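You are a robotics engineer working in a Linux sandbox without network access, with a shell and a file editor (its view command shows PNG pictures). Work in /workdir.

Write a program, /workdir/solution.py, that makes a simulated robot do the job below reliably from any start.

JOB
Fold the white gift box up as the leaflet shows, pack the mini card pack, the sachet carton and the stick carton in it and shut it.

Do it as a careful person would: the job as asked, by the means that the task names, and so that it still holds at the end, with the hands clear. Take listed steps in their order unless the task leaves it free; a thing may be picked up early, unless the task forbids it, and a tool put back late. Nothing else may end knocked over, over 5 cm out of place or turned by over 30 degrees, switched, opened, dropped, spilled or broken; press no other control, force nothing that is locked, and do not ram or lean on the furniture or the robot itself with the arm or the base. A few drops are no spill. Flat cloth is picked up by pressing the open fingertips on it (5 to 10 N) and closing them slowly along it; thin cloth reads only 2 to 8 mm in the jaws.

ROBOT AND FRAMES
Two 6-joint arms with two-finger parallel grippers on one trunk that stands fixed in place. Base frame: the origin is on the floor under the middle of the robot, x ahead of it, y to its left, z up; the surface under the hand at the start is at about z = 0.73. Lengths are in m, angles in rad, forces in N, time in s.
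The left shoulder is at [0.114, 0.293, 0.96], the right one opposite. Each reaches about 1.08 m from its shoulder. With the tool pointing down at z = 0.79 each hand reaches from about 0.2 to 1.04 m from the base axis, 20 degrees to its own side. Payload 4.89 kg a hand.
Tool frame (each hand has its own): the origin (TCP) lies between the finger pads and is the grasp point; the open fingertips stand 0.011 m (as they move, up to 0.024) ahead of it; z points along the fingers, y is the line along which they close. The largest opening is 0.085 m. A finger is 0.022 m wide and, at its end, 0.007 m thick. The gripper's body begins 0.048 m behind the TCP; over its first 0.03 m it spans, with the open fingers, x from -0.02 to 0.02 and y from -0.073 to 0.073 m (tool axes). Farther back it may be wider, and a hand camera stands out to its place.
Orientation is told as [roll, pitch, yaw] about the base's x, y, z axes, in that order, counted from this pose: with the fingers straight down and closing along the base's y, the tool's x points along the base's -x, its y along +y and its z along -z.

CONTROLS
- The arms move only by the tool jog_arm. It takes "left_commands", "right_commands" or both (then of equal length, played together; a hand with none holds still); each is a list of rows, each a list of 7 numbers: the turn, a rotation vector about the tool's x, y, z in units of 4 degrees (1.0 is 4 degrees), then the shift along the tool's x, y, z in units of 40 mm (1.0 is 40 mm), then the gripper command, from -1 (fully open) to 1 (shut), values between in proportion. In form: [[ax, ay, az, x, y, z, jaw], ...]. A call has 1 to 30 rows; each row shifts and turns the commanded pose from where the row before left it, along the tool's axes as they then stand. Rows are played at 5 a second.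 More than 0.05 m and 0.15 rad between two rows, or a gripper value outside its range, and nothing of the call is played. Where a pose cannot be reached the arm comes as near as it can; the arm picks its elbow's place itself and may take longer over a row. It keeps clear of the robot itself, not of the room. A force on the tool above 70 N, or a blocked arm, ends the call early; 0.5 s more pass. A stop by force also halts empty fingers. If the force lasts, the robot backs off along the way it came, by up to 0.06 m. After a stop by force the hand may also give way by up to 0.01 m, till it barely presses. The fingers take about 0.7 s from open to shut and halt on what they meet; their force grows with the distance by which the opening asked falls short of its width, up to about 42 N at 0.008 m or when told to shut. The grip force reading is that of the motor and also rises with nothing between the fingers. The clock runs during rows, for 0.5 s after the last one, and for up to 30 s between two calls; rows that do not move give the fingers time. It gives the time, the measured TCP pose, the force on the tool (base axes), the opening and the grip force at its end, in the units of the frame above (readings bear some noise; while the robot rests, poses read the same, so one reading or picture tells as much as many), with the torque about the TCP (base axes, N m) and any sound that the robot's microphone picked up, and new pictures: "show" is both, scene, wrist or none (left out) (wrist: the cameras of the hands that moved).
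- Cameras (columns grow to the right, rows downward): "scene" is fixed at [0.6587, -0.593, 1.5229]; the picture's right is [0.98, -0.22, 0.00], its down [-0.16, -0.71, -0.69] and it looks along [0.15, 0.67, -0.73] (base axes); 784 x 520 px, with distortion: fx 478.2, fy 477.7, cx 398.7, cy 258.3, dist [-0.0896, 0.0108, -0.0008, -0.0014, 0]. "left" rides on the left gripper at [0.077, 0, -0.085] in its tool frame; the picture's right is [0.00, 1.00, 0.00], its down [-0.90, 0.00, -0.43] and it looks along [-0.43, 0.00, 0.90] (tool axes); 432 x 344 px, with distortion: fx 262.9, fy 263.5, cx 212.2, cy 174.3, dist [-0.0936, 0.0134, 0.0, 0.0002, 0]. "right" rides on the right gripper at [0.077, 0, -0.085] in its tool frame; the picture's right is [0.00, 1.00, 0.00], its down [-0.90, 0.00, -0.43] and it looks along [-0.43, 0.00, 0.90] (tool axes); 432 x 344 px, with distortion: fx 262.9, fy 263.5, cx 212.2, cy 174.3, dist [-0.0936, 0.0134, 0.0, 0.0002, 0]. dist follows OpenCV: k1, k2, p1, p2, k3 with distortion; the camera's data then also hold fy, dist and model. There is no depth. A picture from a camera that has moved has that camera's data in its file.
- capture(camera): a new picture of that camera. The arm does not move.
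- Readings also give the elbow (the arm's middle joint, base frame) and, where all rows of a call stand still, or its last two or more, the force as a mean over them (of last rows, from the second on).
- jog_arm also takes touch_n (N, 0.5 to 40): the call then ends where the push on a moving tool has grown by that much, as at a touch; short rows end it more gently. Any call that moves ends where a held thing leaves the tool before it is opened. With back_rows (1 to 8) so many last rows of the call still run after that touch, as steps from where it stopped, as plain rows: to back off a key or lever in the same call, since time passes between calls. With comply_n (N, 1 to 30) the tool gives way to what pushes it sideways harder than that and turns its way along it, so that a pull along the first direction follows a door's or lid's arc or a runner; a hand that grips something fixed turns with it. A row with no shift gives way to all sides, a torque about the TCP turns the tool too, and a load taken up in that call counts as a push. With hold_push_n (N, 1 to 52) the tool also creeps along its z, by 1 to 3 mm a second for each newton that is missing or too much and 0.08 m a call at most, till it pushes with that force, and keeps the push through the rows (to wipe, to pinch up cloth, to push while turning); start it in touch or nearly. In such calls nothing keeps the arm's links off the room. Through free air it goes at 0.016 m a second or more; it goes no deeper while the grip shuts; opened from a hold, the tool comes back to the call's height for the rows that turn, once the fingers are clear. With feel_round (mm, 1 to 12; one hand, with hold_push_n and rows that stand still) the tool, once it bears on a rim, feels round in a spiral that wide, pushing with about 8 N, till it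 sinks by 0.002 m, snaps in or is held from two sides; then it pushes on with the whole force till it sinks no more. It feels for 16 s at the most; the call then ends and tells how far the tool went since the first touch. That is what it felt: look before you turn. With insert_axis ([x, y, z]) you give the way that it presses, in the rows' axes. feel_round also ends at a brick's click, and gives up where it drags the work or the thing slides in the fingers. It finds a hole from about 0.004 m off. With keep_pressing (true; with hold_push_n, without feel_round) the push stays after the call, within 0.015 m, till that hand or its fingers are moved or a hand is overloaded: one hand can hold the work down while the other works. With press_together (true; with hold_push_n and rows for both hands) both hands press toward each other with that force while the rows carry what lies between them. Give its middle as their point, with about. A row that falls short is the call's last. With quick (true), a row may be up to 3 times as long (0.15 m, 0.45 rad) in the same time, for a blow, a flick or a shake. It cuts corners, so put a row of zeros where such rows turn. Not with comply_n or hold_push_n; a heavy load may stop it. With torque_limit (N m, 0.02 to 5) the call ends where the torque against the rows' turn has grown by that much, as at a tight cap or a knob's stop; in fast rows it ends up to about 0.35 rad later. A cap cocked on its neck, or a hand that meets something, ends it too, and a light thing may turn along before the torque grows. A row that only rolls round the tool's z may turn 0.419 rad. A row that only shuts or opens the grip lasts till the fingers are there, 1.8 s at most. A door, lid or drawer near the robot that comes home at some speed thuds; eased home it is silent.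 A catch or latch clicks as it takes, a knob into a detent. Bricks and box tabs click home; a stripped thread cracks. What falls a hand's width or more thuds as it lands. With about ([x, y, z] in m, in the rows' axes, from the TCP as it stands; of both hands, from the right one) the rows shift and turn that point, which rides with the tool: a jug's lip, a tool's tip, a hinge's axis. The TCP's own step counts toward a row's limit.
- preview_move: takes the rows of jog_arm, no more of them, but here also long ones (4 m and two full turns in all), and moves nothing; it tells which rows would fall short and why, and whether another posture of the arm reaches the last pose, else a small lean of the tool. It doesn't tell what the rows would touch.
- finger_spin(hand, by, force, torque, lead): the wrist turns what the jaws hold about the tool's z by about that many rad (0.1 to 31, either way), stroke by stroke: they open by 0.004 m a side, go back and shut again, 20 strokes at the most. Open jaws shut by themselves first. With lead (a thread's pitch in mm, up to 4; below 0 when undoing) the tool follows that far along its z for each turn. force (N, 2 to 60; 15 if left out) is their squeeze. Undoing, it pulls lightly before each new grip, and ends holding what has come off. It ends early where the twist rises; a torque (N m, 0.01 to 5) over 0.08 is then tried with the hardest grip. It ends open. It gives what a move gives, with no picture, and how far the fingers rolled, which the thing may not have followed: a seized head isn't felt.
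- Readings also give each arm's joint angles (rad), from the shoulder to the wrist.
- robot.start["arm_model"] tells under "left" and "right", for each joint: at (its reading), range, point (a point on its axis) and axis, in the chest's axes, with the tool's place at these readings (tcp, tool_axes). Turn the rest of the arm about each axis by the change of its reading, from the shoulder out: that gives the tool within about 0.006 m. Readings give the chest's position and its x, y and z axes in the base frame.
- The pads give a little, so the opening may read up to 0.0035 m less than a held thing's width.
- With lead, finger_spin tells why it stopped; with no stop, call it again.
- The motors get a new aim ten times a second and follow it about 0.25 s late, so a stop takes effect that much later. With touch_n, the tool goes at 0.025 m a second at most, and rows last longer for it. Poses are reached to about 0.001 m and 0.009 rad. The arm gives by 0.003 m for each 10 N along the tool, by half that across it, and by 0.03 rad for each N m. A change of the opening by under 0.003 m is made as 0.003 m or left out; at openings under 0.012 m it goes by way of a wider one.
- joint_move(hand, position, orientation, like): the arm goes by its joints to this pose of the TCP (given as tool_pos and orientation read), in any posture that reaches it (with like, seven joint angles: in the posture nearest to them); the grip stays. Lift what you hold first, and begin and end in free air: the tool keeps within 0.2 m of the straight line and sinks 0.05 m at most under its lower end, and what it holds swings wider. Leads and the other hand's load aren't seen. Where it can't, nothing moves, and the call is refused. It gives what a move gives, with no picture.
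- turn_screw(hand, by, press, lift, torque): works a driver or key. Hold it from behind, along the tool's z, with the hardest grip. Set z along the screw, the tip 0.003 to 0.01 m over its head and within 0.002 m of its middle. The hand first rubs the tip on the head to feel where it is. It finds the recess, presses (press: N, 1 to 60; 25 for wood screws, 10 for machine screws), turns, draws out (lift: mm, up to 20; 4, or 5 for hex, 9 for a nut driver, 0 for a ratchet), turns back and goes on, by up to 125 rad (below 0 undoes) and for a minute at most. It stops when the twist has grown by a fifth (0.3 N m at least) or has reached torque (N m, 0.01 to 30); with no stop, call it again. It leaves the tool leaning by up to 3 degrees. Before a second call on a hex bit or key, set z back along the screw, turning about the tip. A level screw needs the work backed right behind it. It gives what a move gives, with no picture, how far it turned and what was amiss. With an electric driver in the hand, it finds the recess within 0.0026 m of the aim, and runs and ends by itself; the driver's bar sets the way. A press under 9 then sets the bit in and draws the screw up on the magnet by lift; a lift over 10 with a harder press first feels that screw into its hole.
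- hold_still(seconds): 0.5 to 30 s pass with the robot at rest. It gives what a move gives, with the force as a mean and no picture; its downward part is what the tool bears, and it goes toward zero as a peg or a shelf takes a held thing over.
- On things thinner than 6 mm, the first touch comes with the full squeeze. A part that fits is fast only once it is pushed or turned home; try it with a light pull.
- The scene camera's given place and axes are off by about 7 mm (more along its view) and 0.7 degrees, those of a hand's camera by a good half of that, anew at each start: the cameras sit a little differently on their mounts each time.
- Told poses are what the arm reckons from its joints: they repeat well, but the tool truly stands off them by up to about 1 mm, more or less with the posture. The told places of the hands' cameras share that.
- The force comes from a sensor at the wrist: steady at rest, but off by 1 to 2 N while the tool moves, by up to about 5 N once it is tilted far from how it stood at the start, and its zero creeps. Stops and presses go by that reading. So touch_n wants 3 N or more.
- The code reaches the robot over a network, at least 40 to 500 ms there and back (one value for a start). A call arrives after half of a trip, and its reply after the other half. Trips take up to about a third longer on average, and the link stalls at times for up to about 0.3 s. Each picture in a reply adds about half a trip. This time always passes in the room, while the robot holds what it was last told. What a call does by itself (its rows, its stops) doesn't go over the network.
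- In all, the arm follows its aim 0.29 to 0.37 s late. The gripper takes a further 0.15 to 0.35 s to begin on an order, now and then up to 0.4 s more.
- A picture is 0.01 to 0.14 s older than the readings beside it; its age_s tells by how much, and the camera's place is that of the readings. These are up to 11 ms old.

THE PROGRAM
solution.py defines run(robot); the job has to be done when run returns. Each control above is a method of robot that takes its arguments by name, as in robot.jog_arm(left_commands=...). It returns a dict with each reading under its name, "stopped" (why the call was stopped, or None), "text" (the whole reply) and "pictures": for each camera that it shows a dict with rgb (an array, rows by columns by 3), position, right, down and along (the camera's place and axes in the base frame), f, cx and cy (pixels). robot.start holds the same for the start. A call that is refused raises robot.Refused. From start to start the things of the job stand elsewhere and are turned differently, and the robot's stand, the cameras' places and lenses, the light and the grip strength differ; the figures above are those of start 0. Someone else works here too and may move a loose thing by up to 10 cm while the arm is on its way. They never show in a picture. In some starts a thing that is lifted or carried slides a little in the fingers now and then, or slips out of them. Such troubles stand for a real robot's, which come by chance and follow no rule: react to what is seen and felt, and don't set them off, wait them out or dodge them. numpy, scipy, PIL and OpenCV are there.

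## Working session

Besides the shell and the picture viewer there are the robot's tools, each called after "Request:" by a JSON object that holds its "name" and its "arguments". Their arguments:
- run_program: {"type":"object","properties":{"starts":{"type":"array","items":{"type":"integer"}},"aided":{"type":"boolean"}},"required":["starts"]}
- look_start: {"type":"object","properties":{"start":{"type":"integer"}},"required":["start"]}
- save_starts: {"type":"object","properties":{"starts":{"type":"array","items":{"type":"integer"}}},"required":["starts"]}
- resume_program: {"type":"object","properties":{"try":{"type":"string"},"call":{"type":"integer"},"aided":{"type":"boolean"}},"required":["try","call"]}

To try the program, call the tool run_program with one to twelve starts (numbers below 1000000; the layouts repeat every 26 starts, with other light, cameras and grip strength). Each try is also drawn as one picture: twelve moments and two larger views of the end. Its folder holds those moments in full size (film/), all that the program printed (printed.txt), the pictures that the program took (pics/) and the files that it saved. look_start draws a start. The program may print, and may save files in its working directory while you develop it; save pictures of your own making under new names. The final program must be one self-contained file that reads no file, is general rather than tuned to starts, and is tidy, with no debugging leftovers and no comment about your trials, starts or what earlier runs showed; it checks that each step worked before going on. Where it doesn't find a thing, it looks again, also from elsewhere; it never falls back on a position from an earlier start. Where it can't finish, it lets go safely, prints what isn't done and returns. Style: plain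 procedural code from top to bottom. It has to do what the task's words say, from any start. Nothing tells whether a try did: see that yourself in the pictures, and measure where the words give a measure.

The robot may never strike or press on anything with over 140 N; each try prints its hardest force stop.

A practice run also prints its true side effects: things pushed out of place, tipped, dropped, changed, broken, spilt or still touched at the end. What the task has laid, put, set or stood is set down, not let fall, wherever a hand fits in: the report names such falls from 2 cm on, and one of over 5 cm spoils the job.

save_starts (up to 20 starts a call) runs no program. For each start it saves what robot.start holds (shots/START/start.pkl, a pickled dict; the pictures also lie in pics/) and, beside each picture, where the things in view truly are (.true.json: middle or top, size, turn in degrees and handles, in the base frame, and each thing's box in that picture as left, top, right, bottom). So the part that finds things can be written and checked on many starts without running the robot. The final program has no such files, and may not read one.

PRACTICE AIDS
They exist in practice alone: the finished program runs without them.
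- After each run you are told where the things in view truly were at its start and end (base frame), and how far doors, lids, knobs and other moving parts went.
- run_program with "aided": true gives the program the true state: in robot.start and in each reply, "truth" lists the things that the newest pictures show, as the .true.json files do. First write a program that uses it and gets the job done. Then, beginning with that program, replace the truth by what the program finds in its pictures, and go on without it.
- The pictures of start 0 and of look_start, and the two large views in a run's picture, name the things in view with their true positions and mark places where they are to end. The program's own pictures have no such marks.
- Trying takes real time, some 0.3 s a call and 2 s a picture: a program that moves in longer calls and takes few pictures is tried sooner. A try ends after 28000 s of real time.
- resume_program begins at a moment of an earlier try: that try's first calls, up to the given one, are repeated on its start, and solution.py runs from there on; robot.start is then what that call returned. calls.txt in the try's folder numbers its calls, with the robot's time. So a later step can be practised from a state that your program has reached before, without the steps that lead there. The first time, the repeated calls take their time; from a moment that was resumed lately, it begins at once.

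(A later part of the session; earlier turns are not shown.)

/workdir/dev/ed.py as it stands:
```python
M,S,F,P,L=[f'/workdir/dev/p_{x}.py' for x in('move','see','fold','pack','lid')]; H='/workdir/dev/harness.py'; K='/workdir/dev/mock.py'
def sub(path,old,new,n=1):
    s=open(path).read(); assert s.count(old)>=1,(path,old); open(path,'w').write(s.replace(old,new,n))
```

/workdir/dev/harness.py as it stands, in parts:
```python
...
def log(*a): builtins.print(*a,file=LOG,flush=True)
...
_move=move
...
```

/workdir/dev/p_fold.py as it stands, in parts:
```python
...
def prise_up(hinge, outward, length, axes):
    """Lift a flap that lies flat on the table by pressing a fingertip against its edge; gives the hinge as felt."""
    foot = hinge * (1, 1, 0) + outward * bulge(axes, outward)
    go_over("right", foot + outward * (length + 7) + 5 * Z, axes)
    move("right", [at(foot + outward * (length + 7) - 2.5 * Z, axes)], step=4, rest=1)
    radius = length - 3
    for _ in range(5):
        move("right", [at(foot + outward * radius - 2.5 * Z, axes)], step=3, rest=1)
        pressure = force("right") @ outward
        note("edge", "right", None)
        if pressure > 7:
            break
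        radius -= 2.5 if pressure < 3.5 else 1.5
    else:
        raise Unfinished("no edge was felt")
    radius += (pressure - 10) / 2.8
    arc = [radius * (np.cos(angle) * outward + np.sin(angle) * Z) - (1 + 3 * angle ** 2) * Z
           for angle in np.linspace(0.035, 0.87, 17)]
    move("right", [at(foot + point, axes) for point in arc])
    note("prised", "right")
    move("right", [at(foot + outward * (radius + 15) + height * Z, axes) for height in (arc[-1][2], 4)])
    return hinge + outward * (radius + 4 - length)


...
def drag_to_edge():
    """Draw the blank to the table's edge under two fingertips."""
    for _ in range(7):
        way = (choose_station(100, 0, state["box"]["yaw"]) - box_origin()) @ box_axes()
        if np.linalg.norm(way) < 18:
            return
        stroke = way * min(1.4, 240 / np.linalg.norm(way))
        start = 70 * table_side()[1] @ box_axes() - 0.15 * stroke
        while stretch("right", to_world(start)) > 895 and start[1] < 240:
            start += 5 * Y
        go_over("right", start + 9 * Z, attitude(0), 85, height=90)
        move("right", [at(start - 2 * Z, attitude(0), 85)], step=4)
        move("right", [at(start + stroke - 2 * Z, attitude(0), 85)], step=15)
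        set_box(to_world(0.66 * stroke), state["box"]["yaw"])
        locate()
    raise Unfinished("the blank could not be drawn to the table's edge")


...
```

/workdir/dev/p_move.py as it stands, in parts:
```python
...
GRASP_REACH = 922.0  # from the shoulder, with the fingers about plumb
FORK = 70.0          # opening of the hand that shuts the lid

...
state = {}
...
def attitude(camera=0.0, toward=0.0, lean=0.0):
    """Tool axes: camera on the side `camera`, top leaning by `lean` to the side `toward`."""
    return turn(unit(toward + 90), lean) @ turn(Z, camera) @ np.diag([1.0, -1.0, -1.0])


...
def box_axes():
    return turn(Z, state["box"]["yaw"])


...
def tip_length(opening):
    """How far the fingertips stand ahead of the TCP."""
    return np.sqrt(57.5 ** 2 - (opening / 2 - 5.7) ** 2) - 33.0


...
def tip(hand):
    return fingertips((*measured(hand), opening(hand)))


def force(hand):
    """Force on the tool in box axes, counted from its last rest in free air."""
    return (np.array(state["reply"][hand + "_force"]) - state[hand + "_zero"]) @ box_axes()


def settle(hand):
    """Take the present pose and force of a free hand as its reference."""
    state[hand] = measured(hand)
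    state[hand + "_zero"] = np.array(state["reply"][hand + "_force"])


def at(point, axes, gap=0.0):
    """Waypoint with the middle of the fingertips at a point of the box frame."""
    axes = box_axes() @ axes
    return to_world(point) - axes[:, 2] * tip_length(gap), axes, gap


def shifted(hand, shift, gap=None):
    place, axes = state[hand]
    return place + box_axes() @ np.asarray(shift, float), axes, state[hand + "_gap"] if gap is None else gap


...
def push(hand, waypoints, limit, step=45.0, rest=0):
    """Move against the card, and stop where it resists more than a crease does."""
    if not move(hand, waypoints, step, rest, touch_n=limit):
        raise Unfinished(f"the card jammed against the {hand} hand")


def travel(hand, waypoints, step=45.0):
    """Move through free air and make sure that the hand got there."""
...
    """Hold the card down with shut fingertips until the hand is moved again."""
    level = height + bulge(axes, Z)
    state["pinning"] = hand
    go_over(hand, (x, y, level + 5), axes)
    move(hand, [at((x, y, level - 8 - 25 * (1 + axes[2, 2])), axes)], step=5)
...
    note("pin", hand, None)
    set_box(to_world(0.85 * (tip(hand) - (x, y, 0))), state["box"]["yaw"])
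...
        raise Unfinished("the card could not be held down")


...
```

```bash
cd /workdir; cat > dev/extra.py <<'E'
def probe():
    state['left_gap']=state['right_gap']=0; settle('left'); settle('right')
    home=(*state['right'],0)
    for k,(step,tn) in enumerate([(4,None),(4,None),(4,40),(4,25),(4,15),(4,None),(1.5,None),(1.5,40),(1.5,25),(1.5,15),(4,None),(4,25),(4,15),(1.5,15)]):
        o={'touch_n':tn} if tn else {}
        ok=_move('right',[shifted('right',-7.5*Z)],step=step,rest=1,**o); r=state['reply']
        log(step,tn,ok,tip('right').round(1),force('right').round(),(r['stopped'] or '')[:120])
        h=(home[0]+box_axes()@np.array([0,3.*(k>=9),0]),home[1],0)
        travel('right',[h])
E
dev/mk probe 70 fold_front s=72 v=1
```

```text
resume 070_start72 ['134', '400.6', 's', 'hold_still']
```

Request:
{"name": "resume_program", "arguments": {"try": "070_start72", "call": 145, "aided": true}}

```text
start 72: the program ran to its end; ended at 472 s after 29 calls; force stops 2, the hardest at 70 N; side effects: gift box lid is still touched; picture: runs/073_start72/film.png
truly, at the start (base frame, m): white gift box middle [0.515, -0.587, 0.731], turned 153.0 degrees; mini card pack middle [0.755, -0.301, 0.742], turned 55.0 degrees; white gift box inside top [0.514, -0.588, 0.733], turned 153.0 degrees; sachet carton middle [0.689, -0.255, 0.742], turned 54.0 degrees; stick carton middle [0.81, -0.339, 0.742], turned 56.0 degrees; white gift box right side middle [0.399, -0.527, 0.731], turned to 0.0 degrees (shut 90.0, open 0.0); white gift box right back ear middle [0.35, -0.622, 0.731], turned to 0.0 degrees (shut 90.0, open 0.0); white gift box right front ear middle [0.449, -0.431, 0.731], turned to -0.0 degrees (shut 90.0, open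 0.0); white gift box back wall middle [0.464, -0.685, 0.731], turned to -0.0 degrees (shut 90.0, open 0.0); white gift box right lid wing middle [0.308, -0.727, 0.731], turned to 0.0 degrees (shut 90.0, open 0.0); white gift box front wall middle [0.566, -0.488, 0.731], turned to -0.0 degrees (shut 90.0, open 0.0); white gift box wall top middle [0.581, -0.46, 0.731], turned to -0.0 degrees (shut 90.0, open 0.0); white gift box inner wall middle [0.596, -0.431, 0.731], turned to -0.0 degrees (shut 90.0, open 0.0); white gift box lid middle [0.415, -0.779, 0.731], turned to 0.0 degrees (shut 90.0, open 0.0); white gift box left side middle [0.631, -0.647, 0.731], turned to 0.0 degrees (shut 90.0, open 0.0); gift tray middle [0.745, -0.294, 0.736], turned 55.0 degrees
truly, at the end (base frame, m): white gift box middle [0.532, -0.359, 0.731], turned 135.0 degrees; mini card pack middle [0.755, -0.301, 0.742], turned 55.0 degrees; white gift box inside top [0.531, -0.36, 0.733], turned 135.0 degrees; sachet carton middle [0.689, -0.255, 0.742], turned 54.0 degrees; stick carton middle [0.81, -0.339, 0.742], turned 56.0 degrees; white gift box lid flap middle [0.308, -0.584, 0.732], turned to 0.0 degrees (shut 90.0, open 0.0); white gift box lid middle [0.38, -0.512, 0.731], turned to 0.0 degrees (shut 90.0, open 0.0); white gift box back wall middle [0.454, -0.437, 0.731], turned to -0.0 degrees (shut 90.0, open 0.0); white gift box right back ear middle [0.426, -0.363, 0.761], turned to 92.0 degrees (shut 90.0, open 0.0); white gift box right lid wing middle [0.293, -0.43, 0.732], turned to 0.2 degrees (shut 90.0, open 0.0); white gift box left back ear middle [0.528, -0.466, 0.761], turned to 88.4 degrees (shut 90.0, open 0.0); white gift box left lid wing middle [0.462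, -0.599, 0.732], turned to 0.1 degrees (shut 90.0, open 0.0); white gift box right side middle [0.46, -0.287, 0.761], turned to 89.4 degrees (shut 90.0, open 0.0); white gift box left side middle [0.604, -0.431, 0.761], turned to 89.7 degrees (shut 90.0, open 0.0); white gift box inner wall middle [0.585, -0.306, 0.761], turned to 88.7 degrees (shut 90.0, open 0.0); white gift box wall top middle [0.588, -0.303, 0.789], turned to 90.6 degrees (shut 90.0, open 0.0)
truly, parts that move: white gift box right side turns from 90 (shut) to 0 (open) degrees: 0 at the start, 0 to 89.5 on the way, 89.4 at the end; white gift box right back ear turns from 90 (shut) to 0 (open) degrees: 0 at the start, 0 to 92.2 on the way, 92 at the end; white gift box right front ear turns from 90 (shut) to 0 (open) degrees: -0 at the start, -0 to -0 on the way, -0 at the end; white gift box back wall turns from 90 (shut) to 0 (open) degrees: -0 at the start, -0.4 to 0.1 on the way, -0 at the end; white gift box right lid wing turns from 90 (shut) to 0 (open) degrees: 0 at the start, 0 to 0.2 on the way, 0.2 at the end; white gift box front wall turns from 90 (shut) to 0 (open) degrees: -0 at the start, -0 to 89.5 on the way, 89.5 at the end; white gift box wall top turns from 90 (shut) to 0 (open) degrees: -0 at the start, -0 to 90.6 on the way, 90.6 at the end; white gift box inner wall turns from 90 (shut) to 0 (open) degrees: -0 at the start, -0 to 88.7 on the way, 88.7 at the end
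```

```bash
cd /workdir; cat $(ls -d runs/* | tail -1)/log.txt | cut -c1-200
```

```text
== probe t432 07:20:20 cpu0
4 None True [ 52.  214.3  -0.2] [ 1. -0.  7.] 
4 None True [ 52.1 214.8  -0.3] [-1.  0.  6.] 
4 40 True [ 52.5 215.6  -0.2] [ 1. -1.  7.] 
4 25 True [ 52.1 215.1  -0.2] [ 1. -1.  9.] 
4 15 False [ 53.2 215.    0.1] [-0. -0.  0.] stopped in row 3 (right hand): the force on the tool changed by as much as was asked; the commanded pose now lies on the
4 None True [ 52.6 214.6  -0.1] [ 1. -1.  9.] 
1.5 None True [ 52.5 214.5  -0.2] [ 3. -0.  7.] 
1.5 40 True [ 51.9 214.4  -0.2] [ 0. -1.  8.] 
1.5 25 True [ 51.4 214.3  -0.2] [ 1. -0.  8.] 
1.5 15 True [ 52.4 214.7  -0.4] [2. 2. 9.] 
4 None False [ 52.7 217.7  -0.1] [ 1. -1.  5.] stopped in row 3 (right hand): the force on the tool passed its limit at 70 N (the readings are from after the stop); th
4 25 False [ 51.9 217.8  -0. ] [ 1. -1.  2.] stopped in row 3 (right hand): the force on the tool passed its limit at 70 N (the readings are from after the stop); th
4 15 True [ 52.1 217.6  -0. ] [ 0. -1.  8.] 
1.5 15 True [ 52.9 218.   -0.2] [ 1. -1.  8.] 
DONE t472 07:20:39
```

```bash
cd /workdir; python - <<'E'
exec(open('dev/ed.py').read())
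sub(F,'''    move("right", [at(foot + outward * (length + 7) - 2.5 * Z, axes)], step=4, rest=1)
''','''    push("right", [at(foot + outward * (length + 7) - 2.5 * Z, axes)], 35, step=LANDING, rest=1)
''')
sub(F,'move("right", [at(start - 2 * Z, attitude(0), 85)], step=4)','move("right", [at(start - 2 * Z, attitude(0), 85)], step=LANDING)')
sub(M,'axes[2, 2])), axes)], step=5)','axes[2, 2])), axes)], step=2 * LANDING)')
sub(M,'''FORK = 70.0 ''','''LANDING = 1.2        # mm a row at which a fingertip may meet the table
FORK = 70.0 ''')
E
cat > dev/extra.py <<'E'
_m2=move; SKIP=[1]
def move(hand,waypoints,*a,**k):
    if sys._getframe(1).f_code.co_name=='seat_tabs' and k.get('rest')==8 and 'hold_push_n' not in k and SKIP:
        SKIP.pop(); p,ax,g=waypoints[0]; waypoints=[(p+ax[:,2]*(tip_length(0)-tip_length(19)),ax,19.)]
    return _m2(hand,waypoints,*a,**k)
E
dev/mk fold_front 51 fold_ears s=51 v=1
```

```text
resume 051_start51 ['111', '371.8', 's', 'hold_still']
```

Request:
{"name": "resume_program", "arguments": {"try": "051_start51", "call": 111, "aided": true}}

```text
start 51: the program ran to its end; ended at 513 s after 56 calls; force stops 0; side effects: none; picture: runs/074_start51/film.png
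truly, at the start (base frame, m): white gift box middle [0.771, -0.003, 0.731], turned -176.0 degrees; mini card pack middle [0.832, 0.352, 0.742], turned 89.0 degrees; white gift box inside top [0.771, -0.005, 0.733], turned -176.0 degrees; sachet carton middle [0.752, 0.354, 0.742], turned 88.0 degrees; stick carton middle [0.899, 0.35, 0.742], turned 90.0 degrees; white gift box right back ear middle [0.647, -0.119, 0.731], turned to 0.0 degrees (shut 90.0, open 0.0); white gift box right side middle [0.64, -0.012, 0.731], turned to 0.0 degrees (shut 90.0, open 0.0); white gift box back wall middle [0.778, -0.114, 0.731], turned to -0.0 degrees (shut 90.0, open 0.0); white gift box right lid wing middle [0.665, -0.23, 0.731], turned to 0.0 degrees (shut 90.0, open 0.0); white gift box right front ear middle [0.634, 0.096, 0.731], turned to -0.0 degrees (shut 90.0, open 0.0); white gift box lid middle [0.784, -0.219, 0.731], turned to 0.0 degrees (shut 90.0, open 0.0); white gift box front wall middle [0.764, 0.107, 0.731], turned to -0.0 degrees (shut 90.0, open 0.0); white gift box wall top middle [0.762, 0.139, 0.731], turned to -0.0 degrees (shut 90.0, open 0.0); white gift box inner wall middle [0.76, 0.171, 0.731], turned to -0.0 degrees (shut 90.0, open 0.0); white gift box left back ear middle [0.908, -0.103, 0.731], turned to 0.0 degrees (shut 90.0, open 0.0); white gift box left side middle [0.901, 0.005, 0.731], turned to 0.0 degrees (shut 90.0, open 0.0)
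truly, at the end (base frame, m): white gift box middle [0.638, -0.121, 0.731], turned 178.0 degrees; mini card pack middle [0.832, 0.352, 0.742], turned 89.0 degrees; white gift box inside top [0.638, -0.122, 0.733], turned 178.0 degrees; sachet carton middle [0.752, 0.354, 0.742], turned 88.0 degrees; stick carton middle [0.899, 0.35, 0.742], turned 90.0 degrees; white gift box wall top middle [0.64, -0.042, 0.79], turned to 87.8 degrees (shut 90.0, open 0.0); white gift box left side middle [0.74, -0.124, 0.761], turned to 89.1 degrees (shut 90.0, open 0.0); white gift box left back ear middle [0.708, -0.202, 0.761], turned to 88.4 degrees (shut 90.0, open 0.0); white gift box inner wall middle [0.64, -0.046, 0.761], turned to 91.5 degrees (shut 90.0, open 0.0); white gift box front wall middle [0.64, -0.039, 0.761], turned to 89.5 degrees (shut 90.0, open 0.0); white gift box right front ear middle [0.568, -0.04, 0.761], turned to 89.6 degrees (shut 90.0, open 0.0); white gift box right back ear middle [0.563, -0.195, 0.761], turned to 93.8 degrees (shut 90.0, open 0.0); white gift box right side middle [0.536, -0.118, 0.761], turned to 89.1 degrees (shut 90.0, open 0.0); white gift box back wall middle [0.634, -0.231, 0.732], turned to 0.0 degrees (shut 90.0, open 0.0); white gift box lid middle [0.631, -0.337, 0.732], turned to -0.0 degrees (shut 90.0, open 0.0); white gift box left lid wing middle [0.751, -0.344, 0.732], turned to 0.2 degrees (shut 90.0, open 0.0)
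truly, parts that move: white gift box right back ear turns from 90 (shut) to 0 (open) degrees: 0 at the start, -43 to 157.9 on the way, 93.8 at the end; white gift box right side turns from 90 (shut) to 0 (open) degrees: 0 at the start, 0 to 150.7 on the way, 89.1 at the end; white gift box back wall turns from 90 (shut) to 0 (open) degrees: -0 at the start, -0 to 0.2 on the way, 0 at the end; white gift box right lid wing turns from 90 (shut) to 0 (open) degrees: 0 at the start, 0 to 0.2 on the way, 0.2 at the end; white gift box right front ear turns from 90 (shut) to 0 (open) degrees: -0 at the start, -43 to 156.1 on the way, 89.6 at the end; white gift box lid turns from 90 (shut) to 0 (open) degrees: 0 at the start, -0.2 to 0 on the way, -0 at the end; white gift box front wall turns from 90 (shut) to 0 (open) degrees: -0 at the start, -0 to 90.5 on the way, 89.5 at the end; white gift box wall top turns from 90 (shut) to 0 (open) degrees: -0 at the start, -0 to 97.8 on the way, 87.8 at the end
```

```bash
cd /workdir; dev/last 1 . 200
```

```text
#### runs/074_start51
== fold_front t372 07:24:11 cpu0
pin r t380 [-31 40 3] e [0 0 0] F [4 -1 26] w0.0 
lifted l t392 [88 -92 49] e [0 -0.5 -0.1] F [-0 -2 1] w0.0 nfe:91 fbe:88 fs:87 wt:2 ns:89 iw:1 fw:90 nbe:94 ffe:90
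pinch l t428 [30 -74 12] e [0.2 3.5 -0.2] F [-4 7 -1] w20.8 nfe:90 iw:86 fw:89 wt:82 fbe:88 fs:90 ns:90 nbe:94 ffe:90
seat l t436 [25 -75 64] e [0 0 0] F [5 1 23] w0.0 iw:59 fbe:88 nfe:92 wt:65 fs:90 fw:39 nbe:94 ns:90 ffe:94
 stop l [29 -79 53] F [2 -3 4] row 9  changed by as much
PRINT Trouble: the card jammed against the left hand
 fit1 t456 moved [0.3 0.5] -0.4 sh0.82 err [-0 0.3] -0.0 fw:46/45 wt:52/57 iw:56/48
 AMISS ['front wall', 'wall top', 'inner wall']
pin r t465 [-31 39 3] e [0 0 0] F [4 -1 27] w0.0 
pinch l t489 [29 -79 14] e [-0.5 -0.7 1.6] F [-1 -3 2] w9.2 nfe:90 iw:109 fw:90 wt:71 fbe:88 fs:88 ns:88 nbe:94 ffe:90
 heard: click, click
seat l t497 [24 -75 62] e [0 0 0] F [6 0 25] w0.0 wt:87 fbe:88 iw:92 fw:90 nfe:90 fs:89 nbe:94 ns:89 ffe:90
 fit2 t510 moved [0.4 0.6] -0.2 sh0.88 err [0.6 0] 0.3 fw:89/90 wt:86/88 iw:94/92
DONE t512 07:25:14
```

```bash
cd /workdir && ls && ls dev && cat dev/final && cat dev/ALL && wc -l dev/p_*.py
```

```text
bak
dev
pics
runs
shots
solution.py
start0
ALL
ed.py
extra.py
final
grip.py
harness.py
items.py
kin.py
last
lay.py
lib0.py
lib1.py
m1.png
m2.png
mk
mk2
mock.py
mont.py
names.py
p_fold.py
p_lid.py
p_move.py
p_pack.py
p_run.py
p_see.py
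poses.py
smoke.py
t_all.py
t_col.py
t_edge.py
t_fit.py
t_item.py
t_items.py
t_lib.py
t_mask.py
t_see.py
t_wall.py
tail
util.py
#!/usr/bin/env python
"build the clean solution.py"
import re,os
os.chdir('/workdir')
s='\n\n'.join(open(f'dev/p_{p}.py').read() for p in('move','see','fold','pack','lid','run'))
s=re.sub(r'^ +note\(.*\)\n','',s,flags=re.M)
assert 'note(' not in s
compile(s,'s','exec'); open('solution.py','w').write(s); print(len(s.split('\n')),'lines; longest',max(map(len,s.split('\n'))))
survey,fold_sides,fold_ears,fold_front,fold_lid_panels,lift_lid,pack,shut_box
  307 dev/p_fold.py
  136 dev/p_lid.py
  311 dev/p_move.py
  162 dev/p_pack.py
   41 dev/p_run.py
  475 dev/p_see.py
 1432 total
```

```bash
cd /workdir && cat dev/p_move.py
```

```text
"""Fold the white gift box as the leaflet shows, pack the three items in it and shut it.

One hand holds the card down while the other folds. Creases spring back, so each
panel is folded past its place and held there. After each step a jointed model of
the box is fitted to a hand camera's picture to see where it is and how it stands.
"""
import re

import cv2
import numpy as np
from scipy.optimize import least_squares
from scipy.spatial.transform import Rotation

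# Box frame, in mm: origin under the middle of the base, +x toward the side
# that faces the robot, +y toward the lid, +z up from the table.
SIDE_X, EAR_Y, WALL_Y, WALL = 101.5, 78.2, 81.5, 58.2
LID_Y, FLAP_Y, WING_X = 139.7, 292.6, 97.0
WING, FLAP, STRIP, INNER = 49.4, 49.4, 6.9, 54.6
HALF = 1.5
TABLE_Z = 730.0
X, Y, Z = np.eye(3)
ARM_BASE = {"left": np.array([60.0, 420.0, 960.0]), "right": np.array([60.0, -420.0, 960.0])}
WRIST_OFFSET = 134.0  # of the wrist from the upright plane of the arm

SIDE_LIMITS, EAR_LIMITS = (82, 98), (83, 101)  # degrees at which the front wall can roll over them
EDGE_INSET = 60.0    # from the table's edge to the base's middle, so that the near side stands out
ELBOW_ROOM = 525.0   # that the left arm needs between the box and the table's left end
GRASP_REACH = 922.0  # from the shoulder, with the fingers about plumb
LANDING = 1.2        # mm a row at which a fingertip may meet the table
FORK = 70.0          # opening of the hand that shuts the lid

# Length and width of each item, and where it goes in the box.
SIZES = {"mini card pack": (80.0, 52.0), "sachet carton": (85.0, 48.0), "stick carton": (75.0, 26.0)}
SLOTS = {"mini card pack": (-45.0, -4.0), "sachet carton": (43.0, -4.0), "stick carton": (0.0, 54.0)}
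ITEM_HEIGHT, ITEM_TOP = 16.0, 19.5
# Grips to try in turn: across an item's width (1) or length (0), and how far from its middle.
GRIPS = ((1, 0.0), (1, 0.0), (0, 0.0), (1, 22.0), (1, -22.0))
# Colours as the logarithms of red and of blue over green, counted from the white card's.
# The last two only keep other things from being taken for an item or the tray.
TINTS = {"mini card pack": (0.15, -1.42), "sachet carton": (0.57, -0.83), "stick carton": (-0.87, -0.44),
         "tray": (-0.54, 0.02), "blue": (-0.27, 0.27), "violet": (0.5, 0.3)}

state = {}


class Unfinished(Exception):
    """A step cannot be completed."""


# ---------------------------------------------------------------- geometry

def turn(axis, degrees):
    return cv2.Rodrigues(np.asarray(axis, float) * np.radians(degrees))[0]


def heading(vector):
    return float(np.degrees(np.arctan2(vector[1], vector[0])))


def unit(degrees):
    return np.array([np.cos(np.radians(degrees)), np.sin(np.radians(degrees)), 0.0])


def wrap(degrees, period=360.0):
    return (degrees + period / 2) % period - period / 2


def attitude(camera=0.0, toward=0.0, lean=0.0):
    """Tool axes: camera on the side `camera`, top leaning by `lean` to the side `toward`."""
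    return turn(unit(toward + 90), lean) @ turn(Z, camera) @ np.diag([1.0, -1.0, -1.0])


def box_origin():
    return np.array([state["box"]["x"], state["box"]["y"], TABLE_Z])


def box_axes():
    return turn(Z, state["box"]["yaw"])


def set_box(origin, yaw):
    state["box"].update(x=origin[0], y=origin[1], yaw=yaw)


def to_world(point):
    return box_origin() + np.asarray(point, float) @ box_axes().T


def to_box(point):
    return (np.asarray(point, float) - box_origin()) @ box_axes()


def shoulder_side(hand):
    return heading(to_box(ARM_BASE[hand]))


def stretch(hand, point):
    """Level distance of a point from a shoulder."""
    return float(np.linalg.norm((point - ARM_BASE[hand])[:2]))


def table_side():
    """Direction from the robot into the table, and the one along its edge to the right."""
    return unit(state["inward"]), unit(state["inward"] - 90)


def wall_lean(hand, point, axes):
    """Degrees that the left hand must lean to the right for its wrist to stay short of the table's left end."""
    wrist = to_world(point - 253 * axes[:, 2])
    bearing = np.radians(heading(wrist - ARM_BASE[hand]) - state["inward"])
    slant = bearing + np.arcsin(min(1.0, WRIST_OFFSET / stretch(hand, wrist)))
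    extent = 194 * np.cos(slant) - 60 * np.sin(slant) - wrist @ table_side()[1]
    return max(0.0, extent + 6 - state["left end"]) / 3.5 if hand == "left" else 0.0


def off_wall(hand, point, axes):
    """The turn, in the box frame, that gives a hand that lean."""
    return turn(table_side()[0] @ box_axes(), wall_lean(hand, point, axes))


def tip_length(opening):
    """How far the fingertips stand ahead of the TCP."""
    return np.sqrt(57.5 ** 2 - (opening / 2 - 5.7) ** 2) - 33.0


def bulge(axes, direction):
    """How far the shut fingertips reach from their middle along a direction."""
    return 11 * abs(axes[:, 0] @ direction) + 6.5 * abs(axes[:, 1] @ direction)


# ---------------------------------------------------------------- motion

def measured(hand):
    reply = state["reply"]
    axes = Rotation.from_euler("xyz", reply[hand + "_orientation"]).as_matrix() @ np.diag([-1.0, 1.0, -1.0])
    return 1000 * np.array(reply[hand + "_tool_pos"]), axes


def opening(hand):
    return 1000 * state["reply"][hand + "_grip_width"]


def fingertips(waypoint):
    place, axes, gap = waypoint
    return to_box(place + axes[:, 2] * tip_length(gap))


def tip(hand):
    return fingertips((*measured(hand), opening(hand)))


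def force(hand):
    """Force on the tool in box axes, counted from its last rest in free air."""
    return (np.array(state["reply"][hand + "_force"]) - state[hand + "_zero"]) @ box_axes()


def settle(hand):
    """Take the present pose and force of a free hand as its reference."""
    state[hand] = measured(hand)
    state[hand + "_zero"] = np.array(state["reply"][hand + "_force"])


def at(point, axes, gap=0.0):
    """Waypoint with the middle of the fingertips at a point of the box frame."""
    axes = box_axes() @ axes
    return to_world(point) - axes[:, 2] * tip_length(gap), axes, gap


def shifted(hand, shift, gap=None):
    place, axes = state[hand]
    return place + box_axes() @ np.asarray(shift, float), axes, state[hand + "_gap"] if gap is None else gap


def lean_and_twist(hand, place, axes):
    """Split tool axes into a lean and a twist that never crosses the wrist's end stop."""
    up = -axes[:, 2]
    lean = unit(heading(up) + 90) * np.arccos(np.clip(up[2], -1, 1))
    twist = heading(Rotation.from_rotvec(-lean).apply(axes[:, 0]))
    inward = ARM_BASE[hand] - place - 242 * up
    offset = np.degrees(np.arcsin(min(1.0, WRIST_OFFSET / np.hypot(*inward[:2]))))
    middle = heading(inward) + (offset if hand == "left" else -offset)
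    return np.append(lean, middle + wrap(twist - middle)), middle


def plan(hand, waypoints, step):
    """Rows of jog_arm through the waypoints, with the pose after each row."""
    place, axes = state[hand]
    rows, poses = [], []
    for goal, goal_axes, gap in waypoints:
        begin = place
        first, first_middle = lean_and_twist(hand, place, axes)
        last, last_middle = lean_and_twist(hand, goal, goal_axes)
        last[3] += wrap(last_middle - first_middle) - (last_middle - first_middle)
        if Rotation.from_matrix(axes.T @ goal_axes).magnitude() < 0.6:
            last[3] = first[3] + wrap(last[3] - first[3])
        swing = np.linalg.norm(last[:3] - first[:3]) ** 2 + np.radians(last[3] - first[3]) ** 2
        count = max(1, int(np.ceil(max(np.linalg.norm(goal - begin) / step, np.sqrt(swing) / 0.125) - 1e-6)))
        for share in np.arange(1, count + 1) / count:
            mix = first + share * (last - first)
            new_axes = Rotation.from_rotvec(mix[:3]).as_matrix() @ attitude(mix[3])
            new_place = begin + share * (goal - begin)
            spin = Rotation.from_matrix(axes.T @ new_axes).as_rotvec(degrees=True)
            rows.append([*(spin / 4), *(axes.T @ (new_place - place) / 40), np.clip(1 - gap / 42.5, -1, 1)])
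            place, axes = new_place, new_axes
            poses.append((place, axes, gap))
    return [[float(value) for value in row] for row in rows], poses


def take_reply(reply):
    state["reply"] = reply
    state["clicked"] |= bool(re.search(r"heard:.*click", reply["text"]))


def move(hand, waypoints, step=45.0, rest=0, carrying=False, **options):
    """Play the waypoints; tells whether the move ran to its end."""
    rows, poses = plan(hand, waypoints, step)
    rows += [[0.0] * 6 + rows[-1][6:]] * rest
    state[hand + "_gap"] = waypoints[-1][2]
    for first in range(0, len(rows), 30):
        take_reply(state["robot"].jog_arm(**{hand + "_commands": rows[first:first + 30]}, **options))
        why = state["reply"]["stopped"]
        if why:
            state[hand] = measured(hand)
            if "left the tool" not in why:
                return False
            if carrying:
                raise Unfinished("the item slipped out of the fingers")
            row = re.search(r"row (\d+)", why)
            done = first + (int(row.group(1)) - 1 if row else 0)
            return move(hand, poses[min(done, len(poses) - 1):], step * 1.01, rest, **options)
    state[hand] = measured(hand) if "hold_push_n" in options else poses[-1][:2]
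    return True


def wait(seconds):
    take_reply(state["robot"].hold_still(seconds=seconds))


def push(hand, waypoints, limit, step=45.0, rest=0):
    """Move against the card, and stop where it resists more than a crease does."""
    if not move(hand, waypoints, step, rest, touch_n=limit):
        raise Unfinished(f"the card jammed against the {hand} hand")


def travel(hand, waypoints, step=45.0):
    """Move through free air and make sure that the hand got there."""
    for allowed in (2.5, 5.0):
        done = move(hand, waypoints, step, rest=1)
        settle(hand)
        waypoints = waypoints[-1:]
        place, axes = state[hand]
        askew = np.degrees(Rotation.from_matrix(axes.T @ waypoints[0][1]).magnitude())
        if not done:
            break
        if np.linalg.norm(place - waypoints[0][0]) < allowed and askew < allowed / 1.5:
            return
    raise Unfinished(f"the {hand} hand did not reach its place")


def rise(hand, height=130.0):
    """Waypoint straight above the present one."""
    place, axes = state[hand]
    return shifted(hand, Z * max(0.0, height - to_box(place + 24 * axes[:, 2])[2]))


def go_over(hand, point, axes, gap=0.0, height=130.0):
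    """Rise, cross over and come down to a point of the box frame."""
    travel(hand, [rise(hand, height), at((point[0], point[1], max(height, point[2])), axes, gap), at(point, axes, gap)])


def unpin(hand):
    """Lift a hand off the card and draw it back along its fingers."""
    move(hand, [shifted(hand, 12 * Z), shifted(hand, 12 * Z - 25 * state[hand][1][:, 2] @ box_axes())], step=12, rest=1)
    settle(hand)


def pin(hand, x, y, axes, load=22.0, height=2 * HALF):
    """Hold the card down with shut fingertips until the hand is moved again."""
    level = height + bulge(axes, Z)
    state["pinning"] = hand
    go_over(hand, (x, y, level + 5), axes)
    move(hand, [at((x, y, level - 8 - 25 * (1 + axes[2, 2])), axes)], step=2 * LANDING)
    move(hand, [shifted(hand, 0 * Z)], rest=3, hold_push_n=load, keep_pressing=True)
    note("pin", hand, None)
    set_box(to_world(0.85 * (tip(hand) - (x, y, 0))), state["box"]["yaw"])
    if force(hand)[2] < 0.5 * load or tip(hand)[2] > level + 5:
        raise Unfinished("the card could not be held down")


def leaning_left(lean, toward=-45.0):
    """Axes for the left hand that lean to the near front, camera up and clear of the wrist's stop."""
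    return attitude(min(toward + 180, shoulder_side("left") + 165), toward, lean)


def stow(hand):
    """Take a hand back in front of its own shoulder."""
    direction = state["inward"] - 15
    home = ARM_BASE[hand] + 380 * unit(direction)
    if np.linalg.norm(measured(hand)[0] - home) > 10:
        travel(hand, [rise(hand), (home, attitude(direction + 180), state[hand + "_gap"])])


def clear_hands():
    """Lift both hands off the work, the holding one last, and take the left one aside."""
    for hand in sorted(ARM_BASE, key=lambda name: name == state.get("pinning")):
        if tip(hand)[2] > 140:
            continue
        unpin(hand)
        point, axes = np.array([250, -220, 150]), attitude(shoulder_side(hand))
        aside = [at(point, off_wall(hand, point, axes) @ axes)] if hand == "left" else []
        travel(hand, [rise(hand, 150), *aside])
```

```bash
cd /workdir && cat dev/p_fold.py
```

```text
# ---------------------------------------------------------------- folding

def flap_path(hinge, outward, length, axes, angles, depth, squeeze=0.0):
    """Fingertip waypoints that turn a flap about a level hinge through the given angles.

    The finger's face bears on the flap's edge, `depth` from its tip, until the flap
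    passes the finger's own slope; from there the fingertip bears on the flap's back.
    """
    across = np.cross(outward, Z)
    along = axes[:, 2] - across * (axes[:, 2] @ across)
    along /= np.linalg.norm(along)
    face = np.cross(across, along) * np.sign(np.cross(across, along) @ (Z - outward))
    waypoints = []
    for angle, deep, extra in zip(*np.broadcast_arrays(angles, depth, squeeze)):
        cos, sin = np.cos(np.radians(angle)), np.sin(np.radians(angle))
        radial, ahead = cos * outward + sin * Z, cos * Z - sin * outward
        edge = hinge + length * radial - HALF * ahead
        if radial @ face < 0:
            point = edge + deep * along + face * (extra - bulge(axes, face))
        else:
            point = edge - deep * radial + ahead * (extra - bulge(axes, ahead))
        waypoints.append(at(point, axes))
    return waypoints


def prise_up(hinge, outward, length, axes):
    """Lift a flap that lies flat on the table by pressing a fingertip against its edge; gives the hinge as felt."""
    foot = hinge * (1, 1, 0) + outward * bulge(axes, outward)
    go_over("right", foot + outward * (length + 7) + 5 * Z, axes)
    push("right", [at(foot + outward * (length + 7) - 2.5 * Z, axes)], 35, step=LANDING, rest=1)
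    radius = length - 3
    for _ in range(5):
        move("right", [at(foot + outward * radius - 2.5 * Z, axes)], step=3, rest=1)
        pressure = force("right") @ outward
        note("edge", "right", None)
        if pressure > 7:
            break
        radius -= 2.5 if pressure < 3.5 else 1.5
    else:
        raise Unfinished("no edge was felt")
    radius += (pressure - 10) / 2.8
    arc = [radius * (np.cos(angle) * outward + np.sin(angle) * Z) - (1 + 3 * angle ** 2) * Z
           for angle in np.linspace(0.035, 0.87, 17)]
    move("right", [at(foot + point, axes) for point in arc])
    note("prised", "right")
    move("right", [at(foot + outward * (radius + 15) + height * Z, axes) for height in (arc[-1][2], 4)])
    return hinge + outward * (radius + 4 - length)


def fold_from_table(name, hinge, outward, length, axes, goal):
    """With the right hand, prise a panel off the table, fold it past its place and hold it till the crease has set."""
    angles = np.append(np.arange(20.0, goal, 6.0), goal)
    depth = np.interp(angles, [45, 85, 130], [0.25 * length, 0.28 * length, 0.34 * length])
    # The edge bears on the finger's shank, which is thicker than its tip.
    squeeze = np.interp(angles, [30, 60, 90, 138], [-3.0, -4.5, -4.5, 1.0])
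    if state["box"][name] < 18:
        hinge = prise_up(hinge, outward, length, axes)
    else:
        go_over("right", hinge + (length + 22) * outward + 4 * Z, axes)
    push("right", flap_path(hinge, outward, length, axes, angles, depth, squeeze), 30)
    wait(6)
    note("folded", "right")
    move("right", flap_path(hinge, outward, length, axes, np.arange(goal - 15, 0.4 * goal - 15, -15.0), 0.3 * length))


def fold_from_below(hinge, length, axes, goal):
    """With the left hand, do the same with a panel that stands out over the table's edge."""
    angles = np.append(np.arange(0.0, goal, 6.0), goal)
    path = flap_path(hinge, X, length, axes, angles, 0.3 * length, np.interp(angles, [0, 6], [-6, 1.0]))
    go_over("left", fingertips(path[0]) + 32 * X, axes)
    move("left", path)
    wait(6)
    note("folded", "left")
    move("left", flap_path(hinge, X, length, axes, np.arange(goal - 15, 0.4 * goal - 15, -15.0), 0.3 * length))


def slide_box(allowed):
    """Unless the box is within `allowed` of its station, pinch the far side and slide it there."""
    origin, yaw = state["station"]
    axes, grip = attitude(90), np.array([-SIDE_X, 20, 38])
    for allowed in (allowed, 8, 8, 12):
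        if np.linalg.norm(box_origin() - origin) < allowed and abs(wrap(state["box"]["yaw"] - yaw)) < allowed / 3:
            return
        go_over("right", grip, axes, 50)
        move("right", [at(grip, axes, 25), at(grip, axes)], rest=3)
        note("pinched", "right", None)
        begin, begin_yaw, path = box_origin(), state["box"]["yaw"], []
        for share in np.linspace(0.1, 1, 10):
            set_box(begin + share * (origin - begin), begin_yaw + share * wrap(yaw - begin_yaw))
            path.append(at(grip, axes))
        move("right", path, step=20, rest=1)
        move("right", [shifted("right", 0 * X, 50)], rest=3)
        locate(y=20)
    raise Unfinished("the box could not be slid to its place")


def place_box(inset, leftward, yaw):
    state["station"] = choose_station(inset, leftward, yaw), yaw
    slide_box(4)


def carry_out(step, limits, y=0.0):
    """Do a step, then measure the named panels' angles; do it over, a little harder, while one is out of its limits."""
    folded = {name: sum(limit) / 2 for name, limit in limits.items()}
    sprung = {name: 0.6 * angle for name, angle in folded.items()}
    for attempt in range(3):
        if state["station"]:
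            slide_box(10)
        try:
            step(attempt)
        except Unfinished as trouble:
            print("Trouble:", trouble)
        clear_hands()
        locate(*limits, y=y, guesses=(folded, sprung, {}))
        amiss = [name for name, (low, high) in limits.items() if not low <= state["box"][name] <= high]
        note("amiss", None, amiss)
        if not amiss:
            return
    raise Unfinished("not in place: " + ", ".join(amiss))


def drag_to_edge():
    """Draw the blank to the table's edge under two fingertips."""
    for _ in range(7):
        way = (choose_station(100, 0, state["box"]["yaw"]) - box_origin()) @ box_axes()
        if np.linalg.norm(way) < 18:
            return
        stroke = way * min(1.4, 240 / np.linalg.norm(way))
        start = 70 * table_side()[1] @ box_axes() - 0.15 * stroke
        while stretch("right", to_world(start)) > 895 and start[1] < 240:
            start += 5 * Y
        go_over("right", start + 9 * Z, attitude(0), 85, height=90)
        move("right", [at(start - 2 * Z, attitude(0), 85)], step=LANDING)
        move("right", [at(start + stroke - 2 * Z, attitude(0), 85)], step=15)
        set_box(to_world(0.66 * stroke), state["box"]["yaw"])
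        locate()
    raise Unfinished("the blank could not be drawn to the table's edge")


def fold_far_side(attempt):
    travel("right", [rise("right"), at((-175, 15, 130), attitude(90))])
    pin("left", 35, -45, leaning_left(33, shoulder_side("left") - 15))
    fold_from_table("far side", np.array([-SIDE_X, 15, HALF]), -X, WALL, attitude(90, 0, 2), 157 + 5 * attempt)


def fold_near_side(attempt):
    pin("right", -35, 35, attitude(90))
    fold_from_below(np.array([SIDE_X, -35, HALF]), WALL, attitude(-52, -52, 42), 164 + 5 * attempt)


def fold_sides():
    drag_to_edge()
    carry_out(fold_far_side, {"far side": SIDE_LIMITS, "far front ear": (-60, 20), "far back ear": (-60, 20)})
    place_box(EDGE_INSET, 0, working_yaw())
    carry_out(fold_near_side, {"near side": SIDE_LIMITS, "near front ear": (-60, 20), "near back ear": (-60, 20)})


def fold_ear(hand, sx, sy, axes, goal, lean=0.0):
    """Sweep an ear in with shut fingers that at first lean back; pushed high up, it would dig into the wall below."""
    poses = []
    for angle in np.linspace(-56, goal, 17):
        cos, sin = np.cos(np.radians(angle)), np.sin(np.radians(angle))
        radial, ahead = np.array([-sx * sin, sy * cos, 0]), np.array([-sx * cos, -sy * sin, 0])
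        back = lean * np.interp(angle, [-56, 10, 65, 120], [0.5, 1, 1, 0])
        leaned = turn(unit(heading((sx, sy)) + 90), back) @ axes
        overhang = max(0.0, 30 * (leaned[:, 2] @ ahead) / leaned[2, 2])
        reach = np.interp(angle, [45, 100], [49, 42]) * radial - ahead * (HALF + bulge(leaned, ahead) + overhang)
        poses.append((reach + (sx * SIDE_X, sy * EAR_Y, 26 - 0.4 * back), leaned))
    go_over(hand, *poses[0], height=90)
    if not move(hand, [at(*pose) for pose in poses], touch_n=14):
        raise Unfinished("an ear stuck")
    wait(4)
    note("ear", hand)
    move(hand, [at(*pose) for pose in poses[:7:-2]] + [at(poses[8][0] + 60 * Z, poses[8][1])])


def straighten_side(hand, sx, axes):
    """Push a side upright again; it sags while its ears are folded."""
    hinge = np.array([sx * SIDE_X, -15, HALF])
    path = flap_path(hinge, sx * X, WALL, axes, [52.0, 66.0, 80.0, 99.0], 12.0)
    go_over(hand, fingertips(path[0]), axes, height=80)
    move(hand, path[1:], step=2.5, touch_n=5)
    note("straight", hand)
    move(hand, path[:1])


def fold_three_ears(attempt):
    travel("right", [rise("right"), at((-140, -110, 130), attitude(90))])
    pin("left", 28, -50, leaning_left(35), 26)
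    for name, sx, sy in (("far front ear", -1, -1), ("far back ear", -1, 1), ("near back ear", 1, 1)):
        if state["box"][name] < EAR_LIMITS[0]:
            room = stretch("right", to_world((150 * sx, 100 * sy, 0)))
            lean = np.interp(room, [340, 490, 800, 920], [0, 28, 28, 0])
            fold_ear("right", sx, sy, attitude(90 + 45 * sx * sy), 160 + 4 * attempt, lean)
    straighten_side("right", -1, attitude(90))


def fold_last_ear(attempt):
    pin("right", -30, 40, attitude(90, 150, 8), 26)
    if state["box"]["near side"] < 72:
        straighten_side("left", 1, attitude(-50, -50, 45))
    if state["box"]["near front ear"] < EAR_LIMITS[0]:
        fold_ear("left", 1, -1, attitude(shoulder_side("left") + 165, -70, 28), 158 + 4 * attempt)
    straighten_side("left", 1, attitude(-50, -50, 45))


def fold_ears():
    """The right hand cannot work close to its shoulder, so the box may have to go farther in for a while."""
    cramped = 305 - stretch("right", to_world((150, 100, 0)))
    if cramped > 0:
        place_box(EDGE_INSET + 10 + cramped, 0, working_yaw())
    carry_out(fold_three_ears, {"near side": (60, 100), "far side": SIDE_LIMITS, "far front ear": EAR_LIMITS,
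                                "far back ear": EAR_LIMITS, "near back ear": EAR_LIMITS})
    if cramped > 0:
        place_box(EDGE_INSET, 0, working_yaw())
    carry_out(fold_last_ear, {"near side": SIDE_LIMITS, "near front ear": EAR_LIMITS})


def lift_from_below(points, axes):
    """Slip the left fingertips under a panel beside the table's edge, raise it through the points and let it back."""
    go_over("left", points[0] + (48, 0, -8), axes, height=90)
    if not move("left", [at(points[0] - 8 * Z, axes)], step=5, touch_n=8):
        move("left", [shifted("left", 50 * X)])
        raise Unfinished("the fingers did not get under the card")
    move("left", [at(point, axes) for point in points], rest=8)
    note("lifted", "left")
    move("left", [at(point, axes) for point in points[:3:-2]] + [at(points[4] + 50 * X, axes)])


def raise_front():
    axes = attitude(-25, -25, 50)
    hinge = np.array([0, -WALL_Y, HALF])
    points = []
    for angle in np.radians(np.arange(0, 91, 7.5)):
        radial, ahead = np.cos(angle) * -Y + np.sin(angle) * Z, np.cos(angle) * Z + np.sin(angle) * Y
        under = 15 * np.cos(angle) + HALF + bulge(axes, ahead)
        points.append(hinge + 88 * X + np.interp(angle, [0, 1.57], [85, 48]) * radial - under * ahead)
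    lift_from_below(points, axes)


def straddle(outer, inner, lean=21.0):
    """Tip middle, axes and opening that put the left fingertips on two (y, z) points."""
    span = np.subtract(inner, outer)
    pitch = np.degrees(np.arctan2(span[1], span[0]))
    middle = np.append(30.0, np.add(inner, outer) / 2) + turn(X, pitch) @ Z * 11 * np.sin(np.radians(lean))
    return middle, turn(X, pitch) @ attitude(0, 0, lean), float(np.linalg.norm(span))


def roll_front():
    """One finger stands the front wall up while the other rolls the inner wall over the ears."""
    path = []
    for angle in np.arange(0.0, 166.0, 7.5):
        half, full = np.radians(angle / 2), np.radians(angle)
        radial = np.array([np.sin(full), np.cos(full)])
        reach = np.interp(angle, [90, 135, 150], [41, 52, 64])
        inner = (np.array([-WALL_Y, WALL + HALF]) + STRIP * np.array([np.sin(half), np.cos(half)])
                 + (min(reach, INNER), reach) * radial + HALF * np.array([-radial[1], radial[0]]))
        inner[1] = max(inner[1], np.interp(angle, [160, 180], [5.5, 8.5]))
        outer = np.array([min(-WALL_Y - HALF, inner[0] - np.interp(angle, [0, 45, 90], [38, 33, 0])), 0.0])
        pitch = np.interp(angle, [0, 45, 90, 130], [55, 55, 22, 0])
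        outer[1] = inner[1] - (inner[0] - outer[0]) * np.tan(np.radians(pitch))
        path.append(straddle(outer, inner))
    first, axes, gap = path[0]
    start = first + (0, -92, -34)
    travel("left", [at(start + (90, -10, 10), axes, gap), at(start, axes, gap)])
    move("left", [at(first + (0, -45, -8), axes, gap), at(first, axes, gap)], step=10, rest=1)
    move("left", [at(*pose) for pose in path[1:17]], step=5, rest=1)
    move("left", [at(*pose) for pose in path[17:]], step=2.5, rest=1)


def seat_tabs():
    """Pinch the double wall at its foot, then press its top down till the tabs click into their slots."""
    foot, pinching, _ = straddle((-WALL_Y - HALF, 8.5), (-WALL_Y + STRIP + HALF, 8.5))
    pressing = attitude(0, 0, 15)
    top = np.array([25, -WALL_Y + 5, WALL + 2 * HALF + bulge(pressing, Z)])
    for attempt in range(3):
        if attempt:
            travel("left", [rise("left", 85), at(foot + 70 * Z, pinching, 60)])
            push("left", [at(foot, pinching, 60)], 15, step=5)
        move("left", [at(foot, pinching, 0)], step=2, rest=8)
        for _ in range(4):
            if opening("left") < STRIP + 2 * HALF + 0.5:
                break
            wait(1.5)
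        note("pinch", "left")
        move("left", [at(foot, pinching, 40)], rest=3)
        travel("left", [rise("left", 85), at(top + 12 * Z, pressing)])
        move("left", [at(top - 7 * Z, pressing)], step=4)
        move("left", [shifted("left", 0 * Z)], rest=8, hold_push_n=26 + 4 * attempt)
        note("seat", "left")
        if state["clicked"] or abs(tip("left")[2] - top[2]) > 8:
            return


def lock_front(attempt):
    pin("right", -30, 40, attitude(90, 150, 8), 26)
    state["clicked"] = False
    if state["box"]["front wall"] < 30:
        raise_front()
    roll_front()
    seat_tabs()


def fold_front():
    carry_out(lock_front, {"front wall": (85, 95), "wall top": (82, 90), "inner wall": (90, 98)})
    if not state["clicked"]:
        raise Unfinished("the tabs did not click into their slots")
```

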